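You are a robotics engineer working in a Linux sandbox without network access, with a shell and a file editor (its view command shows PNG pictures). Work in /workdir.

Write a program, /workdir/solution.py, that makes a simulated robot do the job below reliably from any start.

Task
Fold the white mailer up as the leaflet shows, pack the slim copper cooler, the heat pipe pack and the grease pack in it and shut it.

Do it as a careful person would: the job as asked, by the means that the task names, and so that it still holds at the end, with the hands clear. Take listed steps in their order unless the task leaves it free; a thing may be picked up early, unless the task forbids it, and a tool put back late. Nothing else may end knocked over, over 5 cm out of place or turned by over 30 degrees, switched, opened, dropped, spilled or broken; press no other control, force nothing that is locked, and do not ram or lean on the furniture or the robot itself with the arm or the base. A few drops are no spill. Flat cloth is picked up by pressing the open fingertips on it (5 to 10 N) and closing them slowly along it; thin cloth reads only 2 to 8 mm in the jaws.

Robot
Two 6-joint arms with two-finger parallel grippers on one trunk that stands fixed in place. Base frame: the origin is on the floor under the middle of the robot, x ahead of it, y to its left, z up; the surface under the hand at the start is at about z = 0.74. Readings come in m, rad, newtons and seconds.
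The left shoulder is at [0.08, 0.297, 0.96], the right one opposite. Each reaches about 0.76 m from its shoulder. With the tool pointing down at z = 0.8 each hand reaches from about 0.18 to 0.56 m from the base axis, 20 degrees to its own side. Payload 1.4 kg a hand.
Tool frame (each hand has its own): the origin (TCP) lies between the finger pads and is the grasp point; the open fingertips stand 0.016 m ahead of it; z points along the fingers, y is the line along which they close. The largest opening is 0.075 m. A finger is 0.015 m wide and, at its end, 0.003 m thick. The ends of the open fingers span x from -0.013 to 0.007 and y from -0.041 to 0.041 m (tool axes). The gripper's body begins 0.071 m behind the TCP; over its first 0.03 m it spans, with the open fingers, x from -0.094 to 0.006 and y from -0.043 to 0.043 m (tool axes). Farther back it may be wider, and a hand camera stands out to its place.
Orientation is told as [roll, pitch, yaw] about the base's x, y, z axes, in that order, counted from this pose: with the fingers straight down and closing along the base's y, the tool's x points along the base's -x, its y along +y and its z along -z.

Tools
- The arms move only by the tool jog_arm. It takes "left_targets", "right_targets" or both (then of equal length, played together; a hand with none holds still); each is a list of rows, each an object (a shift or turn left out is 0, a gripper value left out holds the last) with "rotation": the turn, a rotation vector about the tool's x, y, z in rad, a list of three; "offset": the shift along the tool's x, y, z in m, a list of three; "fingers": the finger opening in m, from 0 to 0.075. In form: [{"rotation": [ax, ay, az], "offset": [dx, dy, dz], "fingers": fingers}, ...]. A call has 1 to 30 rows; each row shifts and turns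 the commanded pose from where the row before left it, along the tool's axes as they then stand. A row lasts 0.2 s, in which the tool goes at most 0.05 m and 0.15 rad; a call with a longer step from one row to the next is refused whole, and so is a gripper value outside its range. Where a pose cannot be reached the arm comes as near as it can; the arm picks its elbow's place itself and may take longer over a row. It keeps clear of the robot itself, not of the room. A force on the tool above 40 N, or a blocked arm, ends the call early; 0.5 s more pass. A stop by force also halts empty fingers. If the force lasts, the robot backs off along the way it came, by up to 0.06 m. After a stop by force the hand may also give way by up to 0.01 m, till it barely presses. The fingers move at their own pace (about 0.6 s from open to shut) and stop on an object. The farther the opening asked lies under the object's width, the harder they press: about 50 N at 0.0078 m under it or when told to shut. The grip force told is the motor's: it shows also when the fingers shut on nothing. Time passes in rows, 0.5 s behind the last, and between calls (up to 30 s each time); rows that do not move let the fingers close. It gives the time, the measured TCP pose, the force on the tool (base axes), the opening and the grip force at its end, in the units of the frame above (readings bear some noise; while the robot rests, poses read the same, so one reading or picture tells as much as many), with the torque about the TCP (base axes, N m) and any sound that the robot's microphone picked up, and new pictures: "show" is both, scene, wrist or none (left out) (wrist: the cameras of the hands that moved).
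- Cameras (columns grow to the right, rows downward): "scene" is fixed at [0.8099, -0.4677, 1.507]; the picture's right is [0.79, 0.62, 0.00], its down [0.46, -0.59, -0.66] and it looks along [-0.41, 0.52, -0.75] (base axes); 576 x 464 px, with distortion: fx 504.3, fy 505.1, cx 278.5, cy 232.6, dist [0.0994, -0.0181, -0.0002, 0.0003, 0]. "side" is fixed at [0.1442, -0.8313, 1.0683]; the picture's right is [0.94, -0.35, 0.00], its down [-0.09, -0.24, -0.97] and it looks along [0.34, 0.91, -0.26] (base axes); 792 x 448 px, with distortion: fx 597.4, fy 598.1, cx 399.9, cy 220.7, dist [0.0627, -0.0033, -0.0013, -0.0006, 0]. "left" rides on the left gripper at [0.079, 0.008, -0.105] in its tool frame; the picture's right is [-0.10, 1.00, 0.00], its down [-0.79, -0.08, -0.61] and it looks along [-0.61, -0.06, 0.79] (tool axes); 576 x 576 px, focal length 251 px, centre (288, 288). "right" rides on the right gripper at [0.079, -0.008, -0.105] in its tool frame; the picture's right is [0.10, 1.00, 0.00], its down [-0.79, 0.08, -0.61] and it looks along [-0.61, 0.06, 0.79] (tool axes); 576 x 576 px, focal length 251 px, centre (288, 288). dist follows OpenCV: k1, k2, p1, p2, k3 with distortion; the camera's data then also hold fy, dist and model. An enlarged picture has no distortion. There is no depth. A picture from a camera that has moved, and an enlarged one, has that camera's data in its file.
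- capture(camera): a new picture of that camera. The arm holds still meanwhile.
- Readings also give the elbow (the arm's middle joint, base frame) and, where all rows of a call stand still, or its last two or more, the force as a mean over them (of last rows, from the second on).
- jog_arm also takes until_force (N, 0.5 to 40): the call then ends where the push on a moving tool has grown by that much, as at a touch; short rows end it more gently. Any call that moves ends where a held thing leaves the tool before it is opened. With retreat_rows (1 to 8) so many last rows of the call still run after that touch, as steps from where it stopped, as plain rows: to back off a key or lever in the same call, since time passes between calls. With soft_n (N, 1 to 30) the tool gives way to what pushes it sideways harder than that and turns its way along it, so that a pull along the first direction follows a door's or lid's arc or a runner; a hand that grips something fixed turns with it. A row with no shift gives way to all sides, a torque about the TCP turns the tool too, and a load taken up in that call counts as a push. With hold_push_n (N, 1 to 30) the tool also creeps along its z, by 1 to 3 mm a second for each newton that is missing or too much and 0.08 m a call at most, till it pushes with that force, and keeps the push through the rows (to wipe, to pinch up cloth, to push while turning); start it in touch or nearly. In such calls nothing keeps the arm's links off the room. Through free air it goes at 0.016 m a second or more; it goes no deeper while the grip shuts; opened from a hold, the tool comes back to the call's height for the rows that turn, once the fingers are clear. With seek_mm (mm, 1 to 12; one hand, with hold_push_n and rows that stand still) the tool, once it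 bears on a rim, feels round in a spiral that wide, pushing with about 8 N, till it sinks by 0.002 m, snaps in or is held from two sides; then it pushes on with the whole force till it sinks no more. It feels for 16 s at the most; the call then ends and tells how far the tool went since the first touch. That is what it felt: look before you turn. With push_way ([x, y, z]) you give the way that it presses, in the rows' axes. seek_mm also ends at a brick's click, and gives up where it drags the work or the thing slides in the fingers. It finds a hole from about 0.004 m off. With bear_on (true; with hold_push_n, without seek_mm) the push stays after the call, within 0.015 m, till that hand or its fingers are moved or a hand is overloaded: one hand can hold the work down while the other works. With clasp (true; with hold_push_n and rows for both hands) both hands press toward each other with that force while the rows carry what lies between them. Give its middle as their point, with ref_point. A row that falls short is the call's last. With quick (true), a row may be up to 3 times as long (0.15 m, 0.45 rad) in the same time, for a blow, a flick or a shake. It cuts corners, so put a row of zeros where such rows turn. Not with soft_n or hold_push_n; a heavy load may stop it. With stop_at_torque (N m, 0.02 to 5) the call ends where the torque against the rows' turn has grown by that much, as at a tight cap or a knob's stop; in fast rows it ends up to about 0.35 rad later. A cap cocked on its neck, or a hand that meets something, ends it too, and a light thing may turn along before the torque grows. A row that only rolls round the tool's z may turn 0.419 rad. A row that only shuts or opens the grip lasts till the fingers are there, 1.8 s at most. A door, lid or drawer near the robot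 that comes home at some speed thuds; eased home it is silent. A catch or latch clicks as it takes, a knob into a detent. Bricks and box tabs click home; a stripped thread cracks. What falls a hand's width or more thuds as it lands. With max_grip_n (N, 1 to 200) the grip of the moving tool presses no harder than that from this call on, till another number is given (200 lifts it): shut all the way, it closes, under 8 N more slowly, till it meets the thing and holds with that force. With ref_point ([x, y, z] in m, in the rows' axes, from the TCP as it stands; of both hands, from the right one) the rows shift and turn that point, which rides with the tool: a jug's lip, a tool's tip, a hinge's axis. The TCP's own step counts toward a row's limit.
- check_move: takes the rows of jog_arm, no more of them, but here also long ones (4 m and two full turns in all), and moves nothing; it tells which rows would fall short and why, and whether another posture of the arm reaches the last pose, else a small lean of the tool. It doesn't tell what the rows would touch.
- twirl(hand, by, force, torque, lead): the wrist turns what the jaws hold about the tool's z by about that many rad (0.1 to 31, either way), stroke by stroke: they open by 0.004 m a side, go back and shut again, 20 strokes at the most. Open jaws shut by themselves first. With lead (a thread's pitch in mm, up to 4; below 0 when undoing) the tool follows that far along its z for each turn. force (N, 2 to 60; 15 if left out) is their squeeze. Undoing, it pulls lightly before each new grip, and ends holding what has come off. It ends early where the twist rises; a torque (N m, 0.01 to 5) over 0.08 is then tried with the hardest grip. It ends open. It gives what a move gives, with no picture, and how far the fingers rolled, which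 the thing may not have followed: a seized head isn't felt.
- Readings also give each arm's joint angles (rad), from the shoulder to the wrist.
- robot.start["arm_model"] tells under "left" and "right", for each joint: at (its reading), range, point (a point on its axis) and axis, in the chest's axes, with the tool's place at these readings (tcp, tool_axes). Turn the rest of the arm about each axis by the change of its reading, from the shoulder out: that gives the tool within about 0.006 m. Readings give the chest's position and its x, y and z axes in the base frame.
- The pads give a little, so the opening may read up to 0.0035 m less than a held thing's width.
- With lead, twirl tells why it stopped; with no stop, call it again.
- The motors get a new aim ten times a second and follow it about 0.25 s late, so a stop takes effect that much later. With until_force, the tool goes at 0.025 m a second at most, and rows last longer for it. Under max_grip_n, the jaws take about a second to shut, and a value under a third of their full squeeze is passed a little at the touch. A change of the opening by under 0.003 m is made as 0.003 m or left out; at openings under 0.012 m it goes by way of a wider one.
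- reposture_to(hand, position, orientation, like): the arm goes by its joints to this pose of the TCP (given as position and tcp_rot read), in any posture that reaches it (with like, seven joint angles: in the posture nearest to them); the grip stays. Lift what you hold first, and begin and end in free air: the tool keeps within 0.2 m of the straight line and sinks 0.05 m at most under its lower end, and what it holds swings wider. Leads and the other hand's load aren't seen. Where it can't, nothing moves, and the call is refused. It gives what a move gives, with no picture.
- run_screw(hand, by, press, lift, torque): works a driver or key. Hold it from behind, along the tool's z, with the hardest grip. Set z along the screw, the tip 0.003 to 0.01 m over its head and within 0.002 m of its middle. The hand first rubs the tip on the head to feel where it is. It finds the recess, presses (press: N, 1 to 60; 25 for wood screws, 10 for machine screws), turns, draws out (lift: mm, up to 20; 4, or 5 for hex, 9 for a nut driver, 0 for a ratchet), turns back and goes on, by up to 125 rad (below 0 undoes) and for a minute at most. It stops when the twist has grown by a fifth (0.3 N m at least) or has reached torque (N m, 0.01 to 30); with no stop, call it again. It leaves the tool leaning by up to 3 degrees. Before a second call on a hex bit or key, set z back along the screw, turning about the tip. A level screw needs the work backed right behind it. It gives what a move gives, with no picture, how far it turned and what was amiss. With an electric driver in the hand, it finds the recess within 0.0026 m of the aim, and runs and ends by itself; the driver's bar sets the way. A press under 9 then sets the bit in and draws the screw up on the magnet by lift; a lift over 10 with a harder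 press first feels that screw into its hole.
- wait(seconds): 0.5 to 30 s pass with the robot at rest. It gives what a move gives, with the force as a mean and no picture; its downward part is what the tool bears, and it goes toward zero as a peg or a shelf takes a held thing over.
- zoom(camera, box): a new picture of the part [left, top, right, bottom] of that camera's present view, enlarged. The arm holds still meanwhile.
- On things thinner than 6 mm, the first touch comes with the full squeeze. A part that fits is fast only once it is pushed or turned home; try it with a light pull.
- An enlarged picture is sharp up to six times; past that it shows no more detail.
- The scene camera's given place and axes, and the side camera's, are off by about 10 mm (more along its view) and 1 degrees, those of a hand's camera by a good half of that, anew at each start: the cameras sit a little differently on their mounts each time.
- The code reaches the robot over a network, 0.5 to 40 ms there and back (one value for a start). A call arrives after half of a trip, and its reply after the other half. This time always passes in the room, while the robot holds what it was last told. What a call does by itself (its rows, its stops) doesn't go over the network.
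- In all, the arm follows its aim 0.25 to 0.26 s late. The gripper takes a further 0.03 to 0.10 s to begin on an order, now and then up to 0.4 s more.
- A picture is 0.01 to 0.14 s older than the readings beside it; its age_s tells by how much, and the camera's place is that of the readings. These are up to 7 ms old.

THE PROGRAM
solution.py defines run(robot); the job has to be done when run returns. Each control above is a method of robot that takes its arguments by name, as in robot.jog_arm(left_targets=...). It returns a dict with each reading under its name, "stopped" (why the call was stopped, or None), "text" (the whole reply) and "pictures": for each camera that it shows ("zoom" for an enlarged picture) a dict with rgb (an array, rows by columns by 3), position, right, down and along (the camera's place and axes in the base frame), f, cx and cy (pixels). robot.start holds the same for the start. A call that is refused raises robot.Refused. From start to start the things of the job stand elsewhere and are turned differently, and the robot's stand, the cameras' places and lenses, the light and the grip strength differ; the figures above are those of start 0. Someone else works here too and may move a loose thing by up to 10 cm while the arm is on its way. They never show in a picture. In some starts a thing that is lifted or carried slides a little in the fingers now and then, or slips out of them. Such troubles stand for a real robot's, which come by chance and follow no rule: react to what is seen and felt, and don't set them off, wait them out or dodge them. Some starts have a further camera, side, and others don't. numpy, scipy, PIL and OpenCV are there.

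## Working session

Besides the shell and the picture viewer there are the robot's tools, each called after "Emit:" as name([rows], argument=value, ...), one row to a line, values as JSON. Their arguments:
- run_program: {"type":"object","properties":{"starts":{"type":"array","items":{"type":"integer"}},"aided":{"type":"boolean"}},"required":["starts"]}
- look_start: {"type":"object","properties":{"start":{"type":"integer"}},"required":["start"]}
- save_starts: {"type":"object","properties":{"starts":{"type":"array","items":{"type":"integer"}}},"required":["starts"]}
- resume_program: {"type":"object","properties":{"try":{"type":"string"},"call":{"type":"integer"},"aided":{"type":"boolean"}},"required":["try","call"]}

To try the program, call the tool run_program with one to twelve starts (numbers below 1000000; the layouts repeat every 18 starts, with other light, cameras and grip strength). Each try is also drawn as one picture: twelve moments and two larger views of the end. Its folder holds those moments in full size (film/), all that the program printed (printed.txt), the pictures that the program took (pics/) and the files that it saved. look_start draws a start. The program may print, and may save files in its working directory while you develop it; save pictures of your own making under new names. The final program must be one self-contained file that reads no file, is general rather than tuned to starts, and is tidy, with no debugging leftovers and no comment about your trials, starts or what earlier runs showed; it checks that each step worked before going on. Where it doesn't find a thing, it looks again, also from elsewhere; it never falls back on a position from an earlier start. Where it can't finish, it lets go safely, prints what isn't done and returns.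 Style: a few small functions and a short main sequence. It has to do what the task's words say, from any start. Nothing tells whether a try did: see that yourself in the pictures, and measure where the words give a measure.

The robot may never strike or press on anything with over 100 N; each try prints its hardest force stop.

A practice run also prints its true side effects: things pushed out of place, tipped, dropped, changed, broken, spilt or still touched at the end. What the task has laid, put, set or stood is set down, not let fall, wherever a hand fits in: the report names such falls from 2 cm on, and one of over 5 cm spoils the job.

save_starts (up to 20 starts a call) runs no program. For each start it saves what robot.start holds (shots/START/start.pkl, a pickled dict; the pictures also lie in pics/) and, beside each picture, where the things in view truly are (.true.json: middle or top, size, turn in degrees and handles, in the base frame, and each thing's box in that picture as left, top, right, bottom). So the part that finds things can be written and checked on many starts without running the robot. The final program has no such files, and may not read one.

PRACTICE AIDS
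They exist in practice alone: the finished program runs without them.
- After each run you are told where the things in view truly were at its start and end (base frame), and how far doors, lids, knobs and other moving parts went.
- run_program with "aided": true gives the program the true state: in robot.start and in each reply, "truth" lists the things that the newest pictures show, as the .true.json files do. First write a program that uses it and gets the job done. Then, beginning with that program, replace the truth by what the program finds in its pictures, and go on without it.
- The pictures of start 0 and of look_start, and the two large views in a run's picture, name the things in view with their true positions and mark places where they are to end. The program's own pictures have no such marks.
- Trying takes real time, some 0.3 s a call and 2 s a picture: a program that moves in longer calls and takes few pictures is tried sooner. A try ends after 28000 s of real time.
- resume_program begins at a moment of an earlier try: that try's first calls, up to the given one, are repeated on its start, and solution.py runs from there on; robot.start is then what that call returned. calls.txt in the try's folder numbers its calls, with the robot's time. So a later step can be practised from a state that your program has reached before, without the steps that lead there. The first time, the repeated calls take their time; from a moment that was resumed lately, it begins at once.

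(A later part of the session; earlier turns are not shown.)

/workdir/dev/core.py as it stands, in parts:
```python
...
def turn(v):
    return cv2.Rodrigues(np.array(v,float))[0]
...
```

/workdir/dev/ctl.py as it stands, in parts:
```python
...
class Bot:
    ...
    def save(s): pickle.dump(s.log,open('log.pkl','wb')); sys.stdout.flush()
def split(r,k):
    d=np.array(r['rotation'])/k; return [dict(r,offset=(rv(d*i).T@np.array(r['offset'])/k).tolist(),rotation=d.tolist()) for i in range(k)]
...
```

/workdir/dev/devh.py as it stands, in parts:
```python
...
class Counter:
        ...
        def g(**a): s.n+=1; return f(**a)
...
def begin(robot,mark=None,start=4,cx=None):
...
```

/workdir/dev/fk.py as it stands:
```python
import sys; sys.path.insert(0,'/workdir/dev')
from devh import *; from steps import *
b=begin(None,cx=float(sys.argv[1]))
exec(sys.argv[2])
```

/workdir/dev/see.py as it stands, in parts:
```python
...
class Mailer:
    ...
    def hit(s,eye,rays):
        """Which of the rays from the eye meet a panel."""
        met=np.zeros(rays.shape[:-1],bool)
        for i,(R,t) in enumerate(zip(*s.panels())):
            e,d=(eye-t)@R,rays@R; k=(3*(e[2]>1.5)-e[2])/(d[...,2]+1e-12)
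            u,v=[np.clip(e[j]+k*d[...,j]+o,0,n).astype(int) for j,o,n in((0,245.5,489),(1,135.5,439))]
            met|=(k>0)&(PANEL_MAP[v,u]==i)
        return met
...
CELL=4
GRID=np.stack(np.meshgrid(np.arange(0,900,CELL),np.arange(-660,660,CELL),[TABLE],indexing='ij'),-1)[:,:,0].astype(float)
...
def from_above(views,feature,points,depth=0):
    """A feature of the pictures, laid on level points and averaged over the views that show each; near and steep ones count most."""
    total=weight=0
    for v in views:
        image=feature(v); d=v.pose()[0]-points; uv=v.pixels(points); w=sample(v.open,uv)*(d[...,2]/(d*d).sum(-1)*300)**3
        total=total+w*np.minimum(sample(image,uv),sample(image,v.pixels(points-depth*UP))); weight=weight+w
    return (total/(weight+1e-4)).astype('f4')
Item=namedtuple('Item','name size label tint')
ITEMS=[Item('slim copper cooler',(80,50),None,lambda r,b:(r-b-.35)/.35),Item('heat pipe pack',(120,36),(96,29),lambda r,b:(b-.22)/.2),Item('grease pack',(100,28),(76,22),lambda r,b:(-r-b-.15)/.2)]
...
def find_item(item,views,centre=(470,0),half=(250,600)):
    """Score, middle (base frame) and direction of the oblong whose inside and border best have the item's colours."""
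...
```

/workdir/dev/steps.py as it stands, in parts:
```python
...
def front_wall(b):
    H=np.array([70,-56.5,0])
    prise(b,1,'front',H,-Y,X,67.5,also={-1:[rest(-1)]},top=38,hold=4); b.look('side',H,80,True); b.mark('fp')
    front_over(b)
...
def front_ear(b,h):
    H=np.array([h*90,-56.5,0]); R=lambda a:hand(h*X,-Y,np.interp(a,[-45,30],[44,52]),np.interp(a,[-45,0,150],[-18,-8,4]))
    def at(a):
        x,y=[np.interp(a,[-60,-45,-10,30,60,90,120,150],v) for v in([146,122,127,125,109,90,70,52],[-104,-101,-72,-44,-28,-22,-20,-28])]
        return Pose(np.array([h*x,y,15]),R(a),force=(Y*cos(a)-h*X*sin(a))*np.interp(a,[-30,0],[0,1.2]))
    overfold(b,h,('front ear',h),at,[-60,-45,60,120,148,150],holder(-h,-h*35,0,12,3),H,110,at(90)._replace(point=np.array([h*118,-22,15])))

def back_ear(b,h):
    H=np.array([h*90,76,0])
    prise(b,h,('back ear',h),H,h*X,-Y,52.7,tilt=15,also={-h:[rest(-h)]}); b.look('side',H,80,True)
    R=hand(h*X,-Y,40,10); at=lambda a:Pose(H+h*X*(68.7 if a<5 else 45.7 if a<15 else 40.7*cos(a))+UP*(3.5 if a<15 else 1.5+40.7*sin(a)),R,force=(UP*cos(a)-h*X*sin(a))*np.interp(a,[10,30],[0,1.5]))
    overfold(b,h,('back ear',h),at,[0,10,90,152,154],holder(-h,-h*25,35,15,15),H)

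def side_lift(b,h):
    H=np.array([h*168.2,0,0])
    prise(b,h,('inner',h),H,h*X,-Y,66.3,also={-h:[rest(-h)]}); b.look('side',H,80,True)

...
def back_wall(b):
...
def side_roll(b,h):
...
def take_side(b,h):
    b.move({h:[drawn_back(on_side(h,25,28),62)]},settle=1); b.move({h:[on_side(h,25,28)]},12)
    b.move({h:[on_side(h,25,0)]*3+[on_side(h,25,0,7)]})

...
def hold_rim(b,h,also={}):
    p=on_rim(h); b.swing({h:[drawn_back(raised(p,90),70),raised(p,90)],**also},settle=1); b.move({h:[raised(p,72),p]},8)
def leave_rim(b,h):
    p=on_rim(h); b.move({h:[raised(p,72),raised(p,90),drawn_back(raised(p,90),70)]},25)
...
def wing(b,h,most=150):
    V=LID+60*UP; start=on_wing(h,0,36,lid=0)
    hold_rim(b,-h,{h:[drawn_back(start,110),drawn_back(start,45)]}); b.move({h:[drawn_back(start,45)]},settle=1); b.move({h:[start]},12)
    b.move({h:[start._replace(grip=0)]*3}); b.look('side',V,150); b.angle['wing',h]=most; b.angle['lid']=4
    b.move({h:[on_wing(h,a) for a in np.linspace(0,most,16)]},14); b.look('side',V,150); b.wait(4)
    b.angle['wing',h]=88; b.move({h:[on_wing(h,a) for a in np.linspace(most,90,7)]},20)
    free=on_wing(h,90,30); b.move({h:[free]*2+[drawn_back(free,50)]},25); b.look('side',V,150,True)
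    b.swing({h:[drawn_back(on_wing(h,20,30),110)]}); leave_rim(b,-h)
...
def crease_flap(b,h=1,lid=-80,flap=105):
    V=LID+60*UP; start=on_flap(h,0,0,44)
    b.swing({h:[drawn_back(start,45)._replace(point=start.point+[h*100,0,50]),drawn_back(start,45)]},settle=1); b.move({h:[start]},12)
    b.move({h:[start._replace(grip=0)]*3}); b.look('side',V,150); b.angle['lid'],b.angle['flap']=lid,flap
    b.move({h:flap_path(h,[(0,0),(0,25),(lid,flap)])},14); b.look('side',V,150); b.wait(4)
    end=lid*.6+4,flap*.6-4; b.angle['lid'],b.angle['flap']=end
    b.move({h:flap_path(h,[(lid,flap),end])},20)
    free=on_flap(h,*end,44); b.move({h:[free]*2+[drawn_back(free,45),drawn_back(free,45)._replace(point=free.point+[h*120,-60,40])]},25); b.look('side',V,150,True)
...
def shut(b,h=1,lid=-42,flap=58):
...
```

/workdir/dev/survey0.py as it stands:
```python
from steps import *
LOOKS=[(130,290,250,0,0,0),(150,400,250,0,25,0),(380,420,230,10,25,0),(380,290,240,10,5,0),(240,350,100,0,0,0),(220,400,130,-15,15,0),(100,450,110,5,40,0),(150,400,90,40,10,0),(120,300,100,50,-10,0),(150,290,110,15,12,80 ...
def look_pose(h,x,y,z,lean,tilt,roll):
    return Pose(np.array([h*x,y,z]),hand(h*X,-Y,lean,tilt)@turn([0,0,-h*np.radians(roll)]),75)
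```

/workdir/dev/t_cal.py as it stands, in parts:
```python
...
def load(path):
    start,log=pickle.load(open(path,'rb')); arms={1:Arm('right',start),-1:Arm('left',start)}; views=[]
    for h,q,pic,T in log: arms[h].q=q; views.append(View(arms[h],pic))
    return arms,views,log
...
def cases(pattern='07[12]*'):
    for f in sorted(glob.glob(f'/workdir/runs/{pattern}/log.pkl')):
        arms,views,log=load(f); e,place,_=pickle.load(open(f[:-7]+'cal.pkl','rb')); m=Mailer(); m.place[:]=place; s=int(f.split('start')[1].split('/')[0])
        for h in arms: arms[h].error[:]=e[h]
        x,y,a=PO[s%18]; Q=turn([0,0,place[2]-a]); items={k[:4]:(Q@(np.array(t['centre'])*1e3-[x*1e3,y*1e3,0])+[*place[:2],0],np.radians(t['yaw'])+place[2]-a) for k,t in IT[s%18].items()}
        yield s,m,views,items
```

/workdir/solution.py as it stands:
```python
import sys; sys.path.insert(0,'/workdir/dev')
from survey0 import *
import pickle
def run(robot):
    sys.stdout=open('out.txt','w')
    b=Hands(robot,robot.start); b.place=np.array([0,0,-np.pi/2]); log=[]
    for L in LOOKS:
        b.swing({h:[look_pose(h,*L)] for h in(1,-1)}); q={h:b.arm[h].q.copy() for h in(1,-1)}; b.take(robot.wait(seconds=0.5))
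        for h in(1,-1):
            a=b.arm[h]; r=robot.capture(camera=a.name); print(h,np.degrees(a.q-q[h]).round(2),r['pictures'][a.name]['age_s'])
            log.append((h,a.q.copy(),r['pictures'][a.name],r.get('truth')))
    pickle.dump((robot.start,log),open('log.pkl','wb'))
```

View /workdir/pics/m.png

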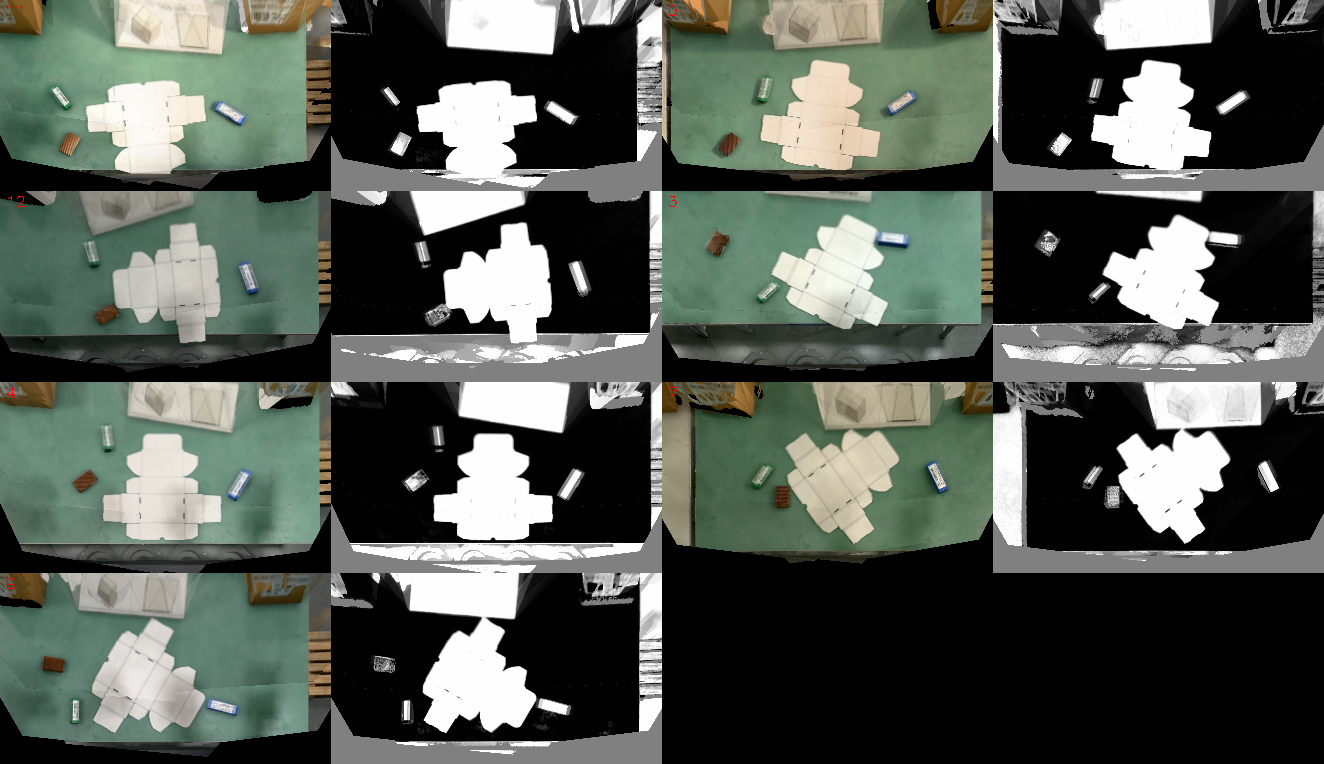

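```bash
cd /workdir; for r in 028 052 053 056 057 059 062 064; do echo "== $r"; tail -n +3 runs/${r}_start4/solution.py | cut -c1-260; done; grep -h ">>" runs/053_start4/out.txt | cut -c1-110 | tail -14; grep -h SOUND runs/05[67]*/out.txt; grep -h ">>" runs/057_start4/out.txt | cut -c1-110 | tail -4
```

```text
== 028
def run(robot):
    b=begin(robot)
    back_ear(b,1); b.mark('be1'); back_ear(b,-1); b.mark('be2')
    side_lift(b,1); side_lift(b,-1); b.mark('sl')
    front_wall(b); b.mark('fw'); front_ear(b,1); b.mark('fe1'); front_ear(b,-1); b.mark('fe2')
== 052
def run(robot):
    b=begin(robot,'fp')
    front_over(b); b.mark('fw')
    for t in (5,20): b.wait(t); b.look('side',np.array([0,-50,30]),130)
== 053
def run(robot):
    b=begin(robot,'fw')
    front_ear(b,1); front_ear(b,-1); b.mark('fe2')
    back_wall(b); b.mark('bw')
    b.move({1:[raised(drawn_back(on_back_ear(1,60,20,26),50),110)]})
    side_roll(b,1)
== 056
def run(robot):
    b=begin(robot,'sq'); h=1
    V=np.array([h*90,0,50])
    shut=rolling(h,89.9,10,0,0)
    b.move({h:[shut]*3},6,max_grip_n=6)
    for f in (4,8,14):
        b.move({h:[shut._replace(point=shut.point-4*UP,force=-f*UP)]*2},6); b.look('side',V,70); print(b.reply.get('heard'))
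    b.move({h:[shut._replace(grip=26)]*3},max_grip_n=200); b.look('side',V,130,True)
    up=drawn_back(shut._replace(grip=26),85)
    b.move({h:[up]})
    p=Pose(np.array([h*88,-20,72]),hand(h*X,-Y,0,20),0)
    b.move({h:[raised(p,85)]*3},settle=1)
    b.move({h:[p]},6); b.look('side',V,70)
    for f in (6,12,18):
        b.move({h:[p._replace(force=-f*UP)]},6); b.look('side',V,70)
    b.move({h:[p,raised(p,110)]}); b.look('side',V,70); b.mark('r1')
== 057
def run(robot):
    b=begin(robot,'r1'); V=np.array([0,0,50])
    take_side(b,1); held=on_back_ear(-1,86,44,26)
    b.move({-1:[held]*3+[drawn_back(held,70)]}); b.look('side',V,130,True)
    side_roll(b,-1)
    b.move({1:[on_side(1,25,0)]+[on_side(1,25,26)]*2+[drawn_back(on_side(1,25,26),85)]})
    b.swing({1:[rest(1)],-1:[rest(-1)]}); b.look('scene',V,170,True); b.mark('r2')
== 059
def run(robot):
    b=begin(robot,'r2')
    wing(b,1); wing(b,-1); b.mark('wg'); hold_rim(b,1); crease_flap(b,-1); leave_rim(b,1); b.swing({1:[rest(1)],-1:[rest(-1)]}); b.look('side',LID,170,True); b.mark('cf')
== 062
def run(robot):
    b=begin(robot,'cf'); I=pickle.load(open('/workdir/dev/items.pkl','rb'))[4]
    for k,n in enumerate(('slim copper cooler','heat pipe pack','grease pack')):
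        t=I[n]; pack(b,to_mailer(b,np.array(t['centre'])*1e3),b.frame()[0].T@[cos(t['yaw']),sin(t['yaw']),0],t['size'][1]*1e3,k)
    b.swing({1:[rest(1)],-1:[rest(-1)]}); b.look('side',np.array([0,0,50]),170,True); b.mark('pk'); shut(b)
== 064
def run(robot):
    b=begin(robot); p0=b.place.copy()
    def at(h,a,shift,press):
        return Pose(turn([0,0,np.radians(a)])@[h*120,-40,2.]+[0,40,0]+np.array(shift),hand(h*X,-Y,15,5),0,0,-press*UP)
    b.swing({h:[raised(at(h,0,[0,0,0],0),60)] for h in(1,-1)})
    b.move({h:[raised(at(h,0,[0,0,0],0),8)] for h in(1,-1)},settle=1)
    b.move({h:[at(h,0,[0,0,0],0),at(h,0,[0,0,0],8)] for h in(1,-1)},8); b.look('scene')
    for a in(10,20,30,40):
        b.move({h:[at(h,u,[0,-u*.3,0],8) for u in(a-5,a)] for h in(1,-1)},10); b.look('scene')
    b.move({h:[at(h,40,[-u,-12,0],8) for u in(20,40)] for h in(1,-1)},10); b.look('scene')
    b.move({h:[at(h,40,[-40,-12,0],0),raised(at(h,40,[-40,-12,0],0),60)] for h in(1,-1)},10); b.look('scene')
  >> e08 B=59 | ([0.365, 0.009, 0.741], -88.0, 0)
  >> e09  | ([0.365, 0.009, 0.741], -88.0, 0)
  >> e10 B=85 | ([0.366, 0.009, 0.742], -88.0, 0)
  >> e11  | ([0.366, 0.009, 0.742], -88.0, 0)
  >> e12 fe+=90 i+=33 o+=90 t+=26 | ([0.366, 0.009, 0.741], -88.0, 0)
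  >> e13 be+=92 i+=35 t+=62 | ([0.366, 0.011, 0.741], -88.0, 0)
  >> e14 i+=36 o+=89 t+=88 | ([0.366, 0.011, 0.741], -89.0, 0)
  >> e15 be+=89 be-=91 i+=48 t+=93 | ([0.366, 0.011, 0.741], -89.0, 0)
  >> e16 i+=46 t+=94 | ([0.366, 0.011, 0.741], -89.0, 0)
  >> e17 fe+=93 i+=51 o+=90 t+=97 | ([0.366, 0.011, 0.741], -89.0, 0)
  >> e18 i+=63 | ([0.366, 0.011, 0.741], -89.0, 0)
  >> e19 fe+=91 t+=98 | ([0.366, 0.011, 0.742], -89.0, 0)
  >> e20 fe+=89 i+=64 | ([0.365, 0.012, 0.742], -89.0, 0)
  >> e21 F=86 i+=62 o+=89 | ([0.365, 0.012, 0.741], -89.0, 0)
   SOUND heard: click, click
   SOUND heard: click, click
  >> e05 i-=107 t-=73 | ([0.367, 0.01, 0.741], -89.0, 0)
  >> e06 B=88 i-=99 t-=81 | ([0.367, 0.01, 0.741], -89.0, 0)
  >> e07 i-=91 t-=88 | ([0.367, 0.01, 0.741], -89.0, 0)
  >> e08 t+=86 | ([0.367, 0.01, 0.741], -89.0, 0)
```

```bash
cd /workdir/dev; mkdir -p old; cp core.py see.py steps.py devh.py old/; 
cat > plan.py <<'E'
from see import *
X,Y=np.array([1.,0,0]),np.array([0,1.,0])
SQUARE=-np.pi/2
def posed(points,place):
    return points@turn([0,0,place[2]]).T+[*place[:2],0]
def flat_outline():
    return EDGE_POINT
def item_outline(item,middle,angle):
    u=np.linspace(-.5,.5,13); box=np.array([(a,b,0) for a in u for b in(-.5,.5)]+[(a,0,0) for a in(-.5,.5)])*[*item.size,0]
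    return posed(box,[*middle[:2],np.radians(angle)])
def gap(a,b):
    return np.linalg.norm(a[:,None,:2]-b[:,:2],axis=2).min()
def cells(points):
    return np.clip(np.round((points[...,:2]-GRID[0,0,:2])/CELL).astype(int),0,np.array(GRID.shape[:2])-1)
class Table:
    """The table's near edge, and the room between its side edges and the things that stand on it."""
    def __init__(s,views,mailer,found):
        mat=from_above(views,lambda v:v.card,GRID)<-.3; eye=np.array([400,0,1e5])
        loose=cv2.dilate(mailer.hit(eye,GRID-eye).astype('u1'),np.ones((5,5)))
        for item,place in found.items(): cv2.polylines(loose,[cells(item_outline(item,*place))[:,::-1].astype(np.int32)],True,1,16)
        strip=(loose==0)&(abs(GRID[...,1])<330)
        s.edge=GRID[np.argmax((mat&strip).sum(1)>.5*strip.sum(1)),0,0]-CELL/2
        blocked=cv2.morphologyEx((~mat&(loose==0)&(GRID[...,0]>s.edge+70)).astype('u1'),cv2.MORPH_OPEN,np.ones((9,9)))
        s.free=cv2.distanceTransform(1-blocked,cv2.DIST_L2,5)*CELL
    def room(s,points):
        return s.free[tuple(cells(points).T)].min()
    def working_place(s):
        def cost(x):
            return abs(x-362)+9*max(0,s.edge+78-x)+9*max(0,14-s.room(posed(EDGE_POINT,[x,0,SQUARE])))+9*max(0,14-abs(x-126-s.edge))
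        return np.array([min(range(330,392,2),key=cost),0,SQUARE])
MIDDLE=np.array([0,45.,0])
def about(middle,angle):
    return np.r_[(middle-posed(MIDDLE,[0,0,angle]))[:2],angle]
def between(a,b,t):
    """The blank's place part way from a to b, turning about its middle."""
    return about(posed(MIDDLE,a)*(1-t)+posed(MIDDLE,b)*t,a[2]+t*wrapped(b[2]-a[2]))
def wrapped(a):
    return (a+np.pi)%(2*np.pi)-np.pi
def travel(a,b):
    return np.linalg.norm(posed(EDGE_POINT,a)-posed(EDGE_POINT,b),axis=1).max()
def sweep(stops):
    return np.vstack([posed(EDGE_POINT,between(a,b,t)) for a,b in zip(stops,stops[1:]) for t in np.linspace(0,1,2+int(travel(a,b)/12))[1:]])
def route(table,start,goal):
    """Straight to the goal where there is room, else by way of a nearer spot for turning."""
    wanted=min(20,table.room(posed(EDGE_POINT,start))-2,table.room(posed(EDGE_POINT,goal))-2); ways=[[start,goal]]
    for back in range(0,max(1,int(goal[0]-table.edge-20)),10):
        spot=posed(MIDDLE,goal)-back*X; ways.append([start,about(spot,start[2]),about(spot,goal[2]),goal])
    return max(ways,key=lambda way:min(wanted,table.room(sweep(way)),table.room(sweep(way[1:3]))-15 if len(way)>2 and back>=0 and travel(way[1],way[2])>150 else 99))
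E
cat > t_plan.py <<'E'
from t_cal import *
from plan import *
T=[]
for s,m,views,items in cases():
    found={it:find_item(it,views[:8])[1:] for it in ITEMS}; t=Table(views[:8],m,found); g=t.working_place(); way=route(t,m.place,g); S=sweep(way)
    print(s,'E',t.edge,'cx',g[0],'room start',t.room(posed(EDGE_POINT,m.place)),'goal',t.room(posed(EDGE_POINT,g)),'sweep',t.room(S),[np.round(w*[1,1,57.3]).astype(int).tolist() for w in way],[(it.name[:1],round(gap(item_outline(it,*p),posed(EDGE_POINT,m.place))),round(gap(item_outline(it,*p),S)),round(gap(item_outline(it,*p),posed(EDGE_POINT,g)))) for it,p in found.items()])
    im=np.repeat(np.clip(t.free*3,0,120).astype('u1')[...,None],3,2)
    im[tuple(cells(S).T)]=(0,120,255); im[tuple(cells(posed(EDGE_POINT,m.place)).T)]=255; im[tuple(cells(posed(EDGE_POINT,g)).T)]=(255,0,0); im[int(t.edge/4)]=(255,255,0)
    for it,p in found.items(): im[tuple(cells(item_outline(it,*p)).T)]=(0,255,0)
    T.append(im[::-1,::-1])
T+=[T[0]*0]*(-len(T)%4)
Image.fromarray(np.vstack([np.hstack(T[i:i+4]) for i in range(0,len(T),4)])).save('/workdir/pics/m.png')
E
python t_plan.py
```

```text
11 E 174.0 cx 336.0 room start 122.36279 goal 14.3876 sweep 12.7876 [[396, 78, 95], [336, 0, -90]] [('s', 48, 35, 105), ('h', 43, 1, 4), ('g', 61, 62, 149)]
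0 E 174.0 cx 354.0 room start 56.0 goal 16.0 sweep 16.0 [[308, 28, 262], [354, 0, -90]] [('s', 81, 85, 114), ('h', 79, 12, 12), ('g', 45, 37, 37)]
12 E 282.0 cx 362.0 room start 52.725594 goal 83.08839 sweep 59.937996 [[482, -89, 5], [362, 0, -90]] [('s', 12, 1, 4), ('h', 86, 43, 103), ('g', 64, 53, 126)]
3 E 242.0 cx 354.0 room start 64.0 goal 170.3628 sweep 68.0 [[459, -9, 244], [354, 0, -90]] [('s', 211, 212, 271), ('h', 8, 13, 92), ('g', 18, 1, 19)]
4 E 210.0 cx 362.0 room start 40.787598 goal 24.0 sweep 24.0 [[346, 14, -90], [362, 0, -90]] [('s', 64, 61, 61), ('h', 30, 13, 13), ('g', 65, 69, 75)]
7 E 178.0 cx 354.0 room start 11.2 goal 16.0 sweep 16.0 [[425, -10, 216], [353, 36, 216], [334, 0, -90], [354, 0, -90]] [('s', 12, 0, 4), ('h', 112, 116, 193), ('g', 68, 3, 48)]
9 E 178.0 cx 362.0 room start 11.2 goal 16.0 sweep 12.0 [[441, 129, 150], [410, 39, 150], [342, 0, -90], [362, 0, -90]] [('s', 129, 141, 180), ('h', 18, 0, 2), ('g', 60, 69, 107)]
```

View /workdir/pics/m.png

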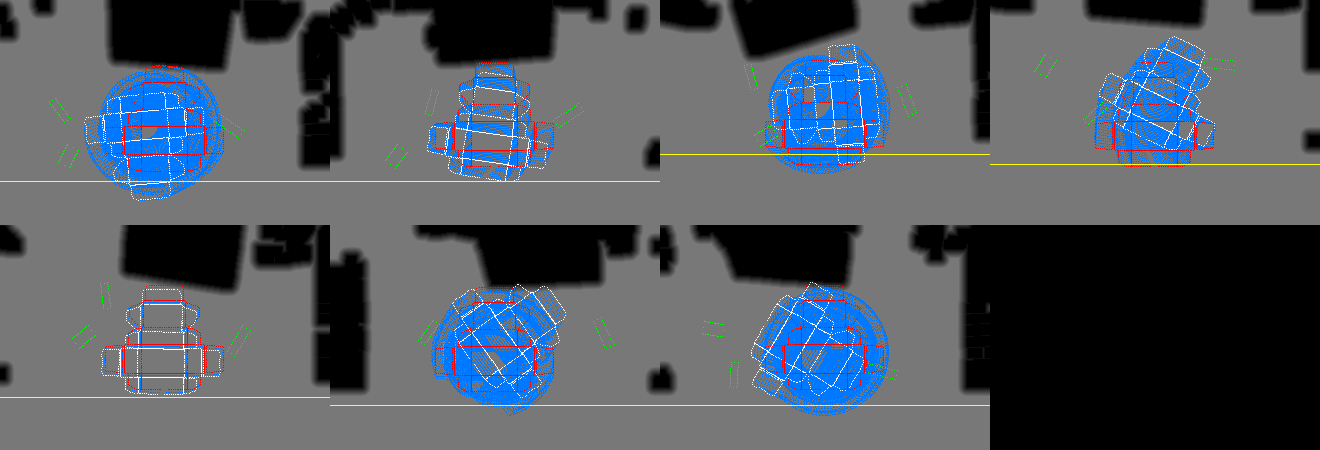

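```bash
cd /workdir/dev; sed -i 's/(weight+1e-4)/(weight+1e-7)/' see.py; cat > t_e.py <<'E'
from t_cal import *
from plan import *
print(pickle.load(open('cal4.pkl','rb'))['right'][6:9]*1e3,pickle.load(open('cal4.pkl','rb'))['left'][6:9]*1e3)
for s,m,views,items in cases():
    c=from_above(views[:8],lambda v:v.card,GRID); p=from_above(views[:8],lambda v:v.rgb[...,1].copy(),GRID); eye=np.array([400,0,1e5]); loose=cv2.dilate(m.hit(eye,GRID-eye).astype('u1'),np.ones((5,5)))
    strip=(loose==0)&(abs(GRID[...,1])<330); sh=((c<-.6)&strip).sum(1)/strip.sum(1)
    print(s,''.join(str(min(9,int(x*10))) for x in sh[35:100]),[a.error[6:9].round().tolist() for a in(views[0].arm,views[1].arm)]); print('  ',''.join(str(min(9,int(np.median(p[i][strip[i]])/20))) for i in range(35,100)))
E
python t_e.py
```

```text
[12.3 -2.   0.3] [17.   2.6 -0.7]
11 00222000079999999999999999999999999999999999999999999987766554444 [[2.0, -0.0, 2.0], [-2.0, -0.0, 1.0]]
   02222222355566666677777777777777776777777777788888778877777878777
0 00000000099999999999999999999999999999999999999999999999999999999 [[5.0, 1.0, -1.0], [-5.0, -1.0, -1.0]]
   00222111466666667777777777777777777777777777777777777777776666666
12 00000000000000000000000000000000000299999999988887776776766778889 [[2.0, 3.0, 2.0], [-3.0, -4.0, 1.0]]
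   00001122222233333333222222221111112455555555555555444444445555555
3 00000000000000000000000000232111111100000110001999999999999999999 [[-1.0, 0.0, -1.0], [1.0, -0.0, -1.0]]
   00111334444444444444444433332222222222222222236666666666666666666
4 00000000000000000099999999999999999999999999999999999999999998776 [[-1.0, -0.0, -2.0], [2.0, 0.0, -3.0]]
   23344444444444333777777777777666666666666666666666667766666666666
7 00000000009999999999999999999999999999999999999999998888888888888 [[-4.0, 2.0, 1.0], [4.0, -2.0, 2.0]]
   00111222355555555555555555555555555555555555555555555544444555554
9 00000000005999999999999999999999999997765544334556778999999999999 [[-9.0, 0.0, 2.0], [9.0, 0.0, -2.0]]
   00111222256666666666666666666666666555555555565555555666666666666
```

```bash
cd /workdir/dev; cat > /tmp/fk2.py <<'E'
import sys,io,contextlib; sys.path.insert(0,'/workdir/dev')
from devh import *; from steps import *
for cx,cy,yaw in eval(sys.argv[1]):
    b=begin(None,cx=cx); b.place[1:]=cy,np.radians(yaw)
    for a in b.arm.values(): a.error[:]=0
    b.verbose=sys.argv[2]=='v'; res=[]
    for name,f in [('be',lambda:(back_ear(b,1),back_ear(b,-1))),('sl',lambda:(side_lift(b,1),side_lift(b,-1))),('fw',lambda:front_wall(b)),('fe',lambda:(front_ear(b,1),front_ear(b,-1))),('bw',lambda:back_wall(b)),('sr',lambda:(side_roll(b,1),take_side(b,1),side_roll(b,-1))),('wg',lambda:(wing(b,1),wing(b,-1))),('cf',lambda:(hold_rim(b,1),crease_flap(b,-1),leave_rim(b,1))),('sh',lambda:shut(b))]:
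        o=io.StringIO()
        with contextlib.redirect_stdout(o): f()
        L=o.getvalue().split('\n'); U=[l for l in L if 'UNREACH' in l]; B=[int(l.split('BEAM:')[1].split('(')[0]) for l in L if 'BEAM' in l]
        if U: w=max(U,key=lambda l:float(l.split('] ')[1].split()[0])); res.append(f'{name}:{len(U)}x{w[14:]}')
        if B: res.append(f'{name}:beam{min(B)}')
    print(cx,cy,yaw,*res,sep=' | ')
E
python /tmp/fk2.py "[(x,0,-90) for x in (325,340,355,385,400,415)]" v
```

```text
325 | 0 | -90 | fw:beam-24 | fe:beam-12 | sr:beam-2
340 | 0 | -90 | fw:beam-9 | fe:beam3
355 | 0 | -90 | fw:beam6
385 | 0 | -90 | fw:1x 1 [ 70. -64.  55.] 15.6 [ 39.  54.  70.  81.  69. -56.] | cf:1x -1 [-145.   59.  267.] 10.4 [ 15.  28.  60.  81.  61. -73.]
400 | 0 | -90 | fw:1x 1 [ 70. -64.  55.] 33.2 [ 38.  57.  63.  81.  70. -57.] | cf:1x -1 [-145.   59.  267.] 25.0 [ 14.  32.  53.  81.  61. -73.]
415 | 0 | -90 | fw:5x 1 [ 70. -64.  55.] 55.1 [ 37.  61.  56.  81.  70. -58.] | wg:2x 1 [178.  59. 234.] 4.0 [ 10.  34.  59.  81.  61. -79.] | cf:2x -1 [-145.   59.  267.] 46.0 [ 14.  38.  44.  81.  61. -74.]
```

```bash
cd /workdir/dev; python fk.py 330 "
for a in b.arm.values(): a.error[:]=0
front_wall(b); front_ear(b,1); side_roll(b,1)" | grep BEAM | cut -c1-150; grep -n "beam" -i pre.txt pre2.txt | head -5
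```

```text
R [  70. -128.   60.] q [61, 22, 117, 39, 94, -28] BEAM:8(f+1 t56)
R [  70. -128.    8.] q [61, 30, 120, 28, 94, -28] BEAM:-1(rail)
R [  70. -128.  -18.] q [61, 34, 121, 22, 94, -28] BEAM:-1(rail)
R [  70. -128.  -18.] q [60, 35, 120, 24, 92, -29] BEAM:2(rail)
R [  55. -126.   60.] q [62, 8, 136, 13, 94, -31] BEAM:-1(f+1 t60) ARM:30
R [  55. -126.   12.] q [62, 17, 140, 0, 94, -31] F:4(f+1 t4) BEAM:-17(f+1 t60) ARM:31
R [  55. -126.    4.] q [62, 19, 140, -2, 94, -31] F:6(f+1 t12) BEAM:-19(f+1 t60) ARM:31
R [  55. -113.    5.] q [60, 19, 139, -2, 94, -33] F:-1(f+1 t12) BEAM:-8(rail) ARM:31
R [  55. -108.   15.] q [61, 16, 141, -4, 97, -34] F:-1(f+1 t0) BEAM:-7(rail) ARM:38
R [ 55. -98.  28.] q [62, 13, 143, -7, 100, -35] BEAM:-1(rail)
R [ 55. -86.  40.] q [61, 10, 145, -9, 102, -38] BEAM:8(rail)
R [ 146. -104.   23.] q [12, 35, 132, 26, 44, 0] BEAM:-9(cam)
R [ 146. -104.   15.] q [12, 37, 132, 24, 44, 0] BEAM:-9(cam) TABLE:24
R [ 122. -101.   15.] q [17, 37, 131, 20, 43, 6] fe+:-1(f+1 t44) BEAM:-6(cam) TABLE:24
R [72. -8. 52.] q [32, 14, 146, -15, 82, 41] fe+:4(f-1 t0) o+:1(f-1 t0) t+:3(f+1 t24) i+:-1(f+1 t20) BEAM:5(cam)
R [64. -8. 11.] q [45, 26, 127, 8, 106, 43] fe+:3(f-1 t0) o+:-0(f-1 t0) t+:2(f-1 t68) i+:-1(f+1 t0) BEAM:2(cam) ARM:6
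R [90. -8. 10.] q [44, 26, 128, 9, 107, 42] fe+:-1(f+1 t60) o+:-1(f-1 t24) t+:-1(f+1 t68) i+:-1(f+1 t4) BEAM:2(cam) ARM:10
R [90. -8. 10.] q [44, 26, 128, 9, 107, 42] fe+:-1(f+1 t60) o+:-1(f-1 t24) t+:-1(f+1 t68) i+:-1(f+1 t4) BEAM:2(cam) ARM:10
R [90. -8.  6.] q [44, 26, 128, 8, 107, 42] fe+:-1(f+1 t0) o+:-1(f-1 t24) t+:-1(f+1 t60) i+:-1(f+1 t4) BEAM:2(cam) ARM:8
```

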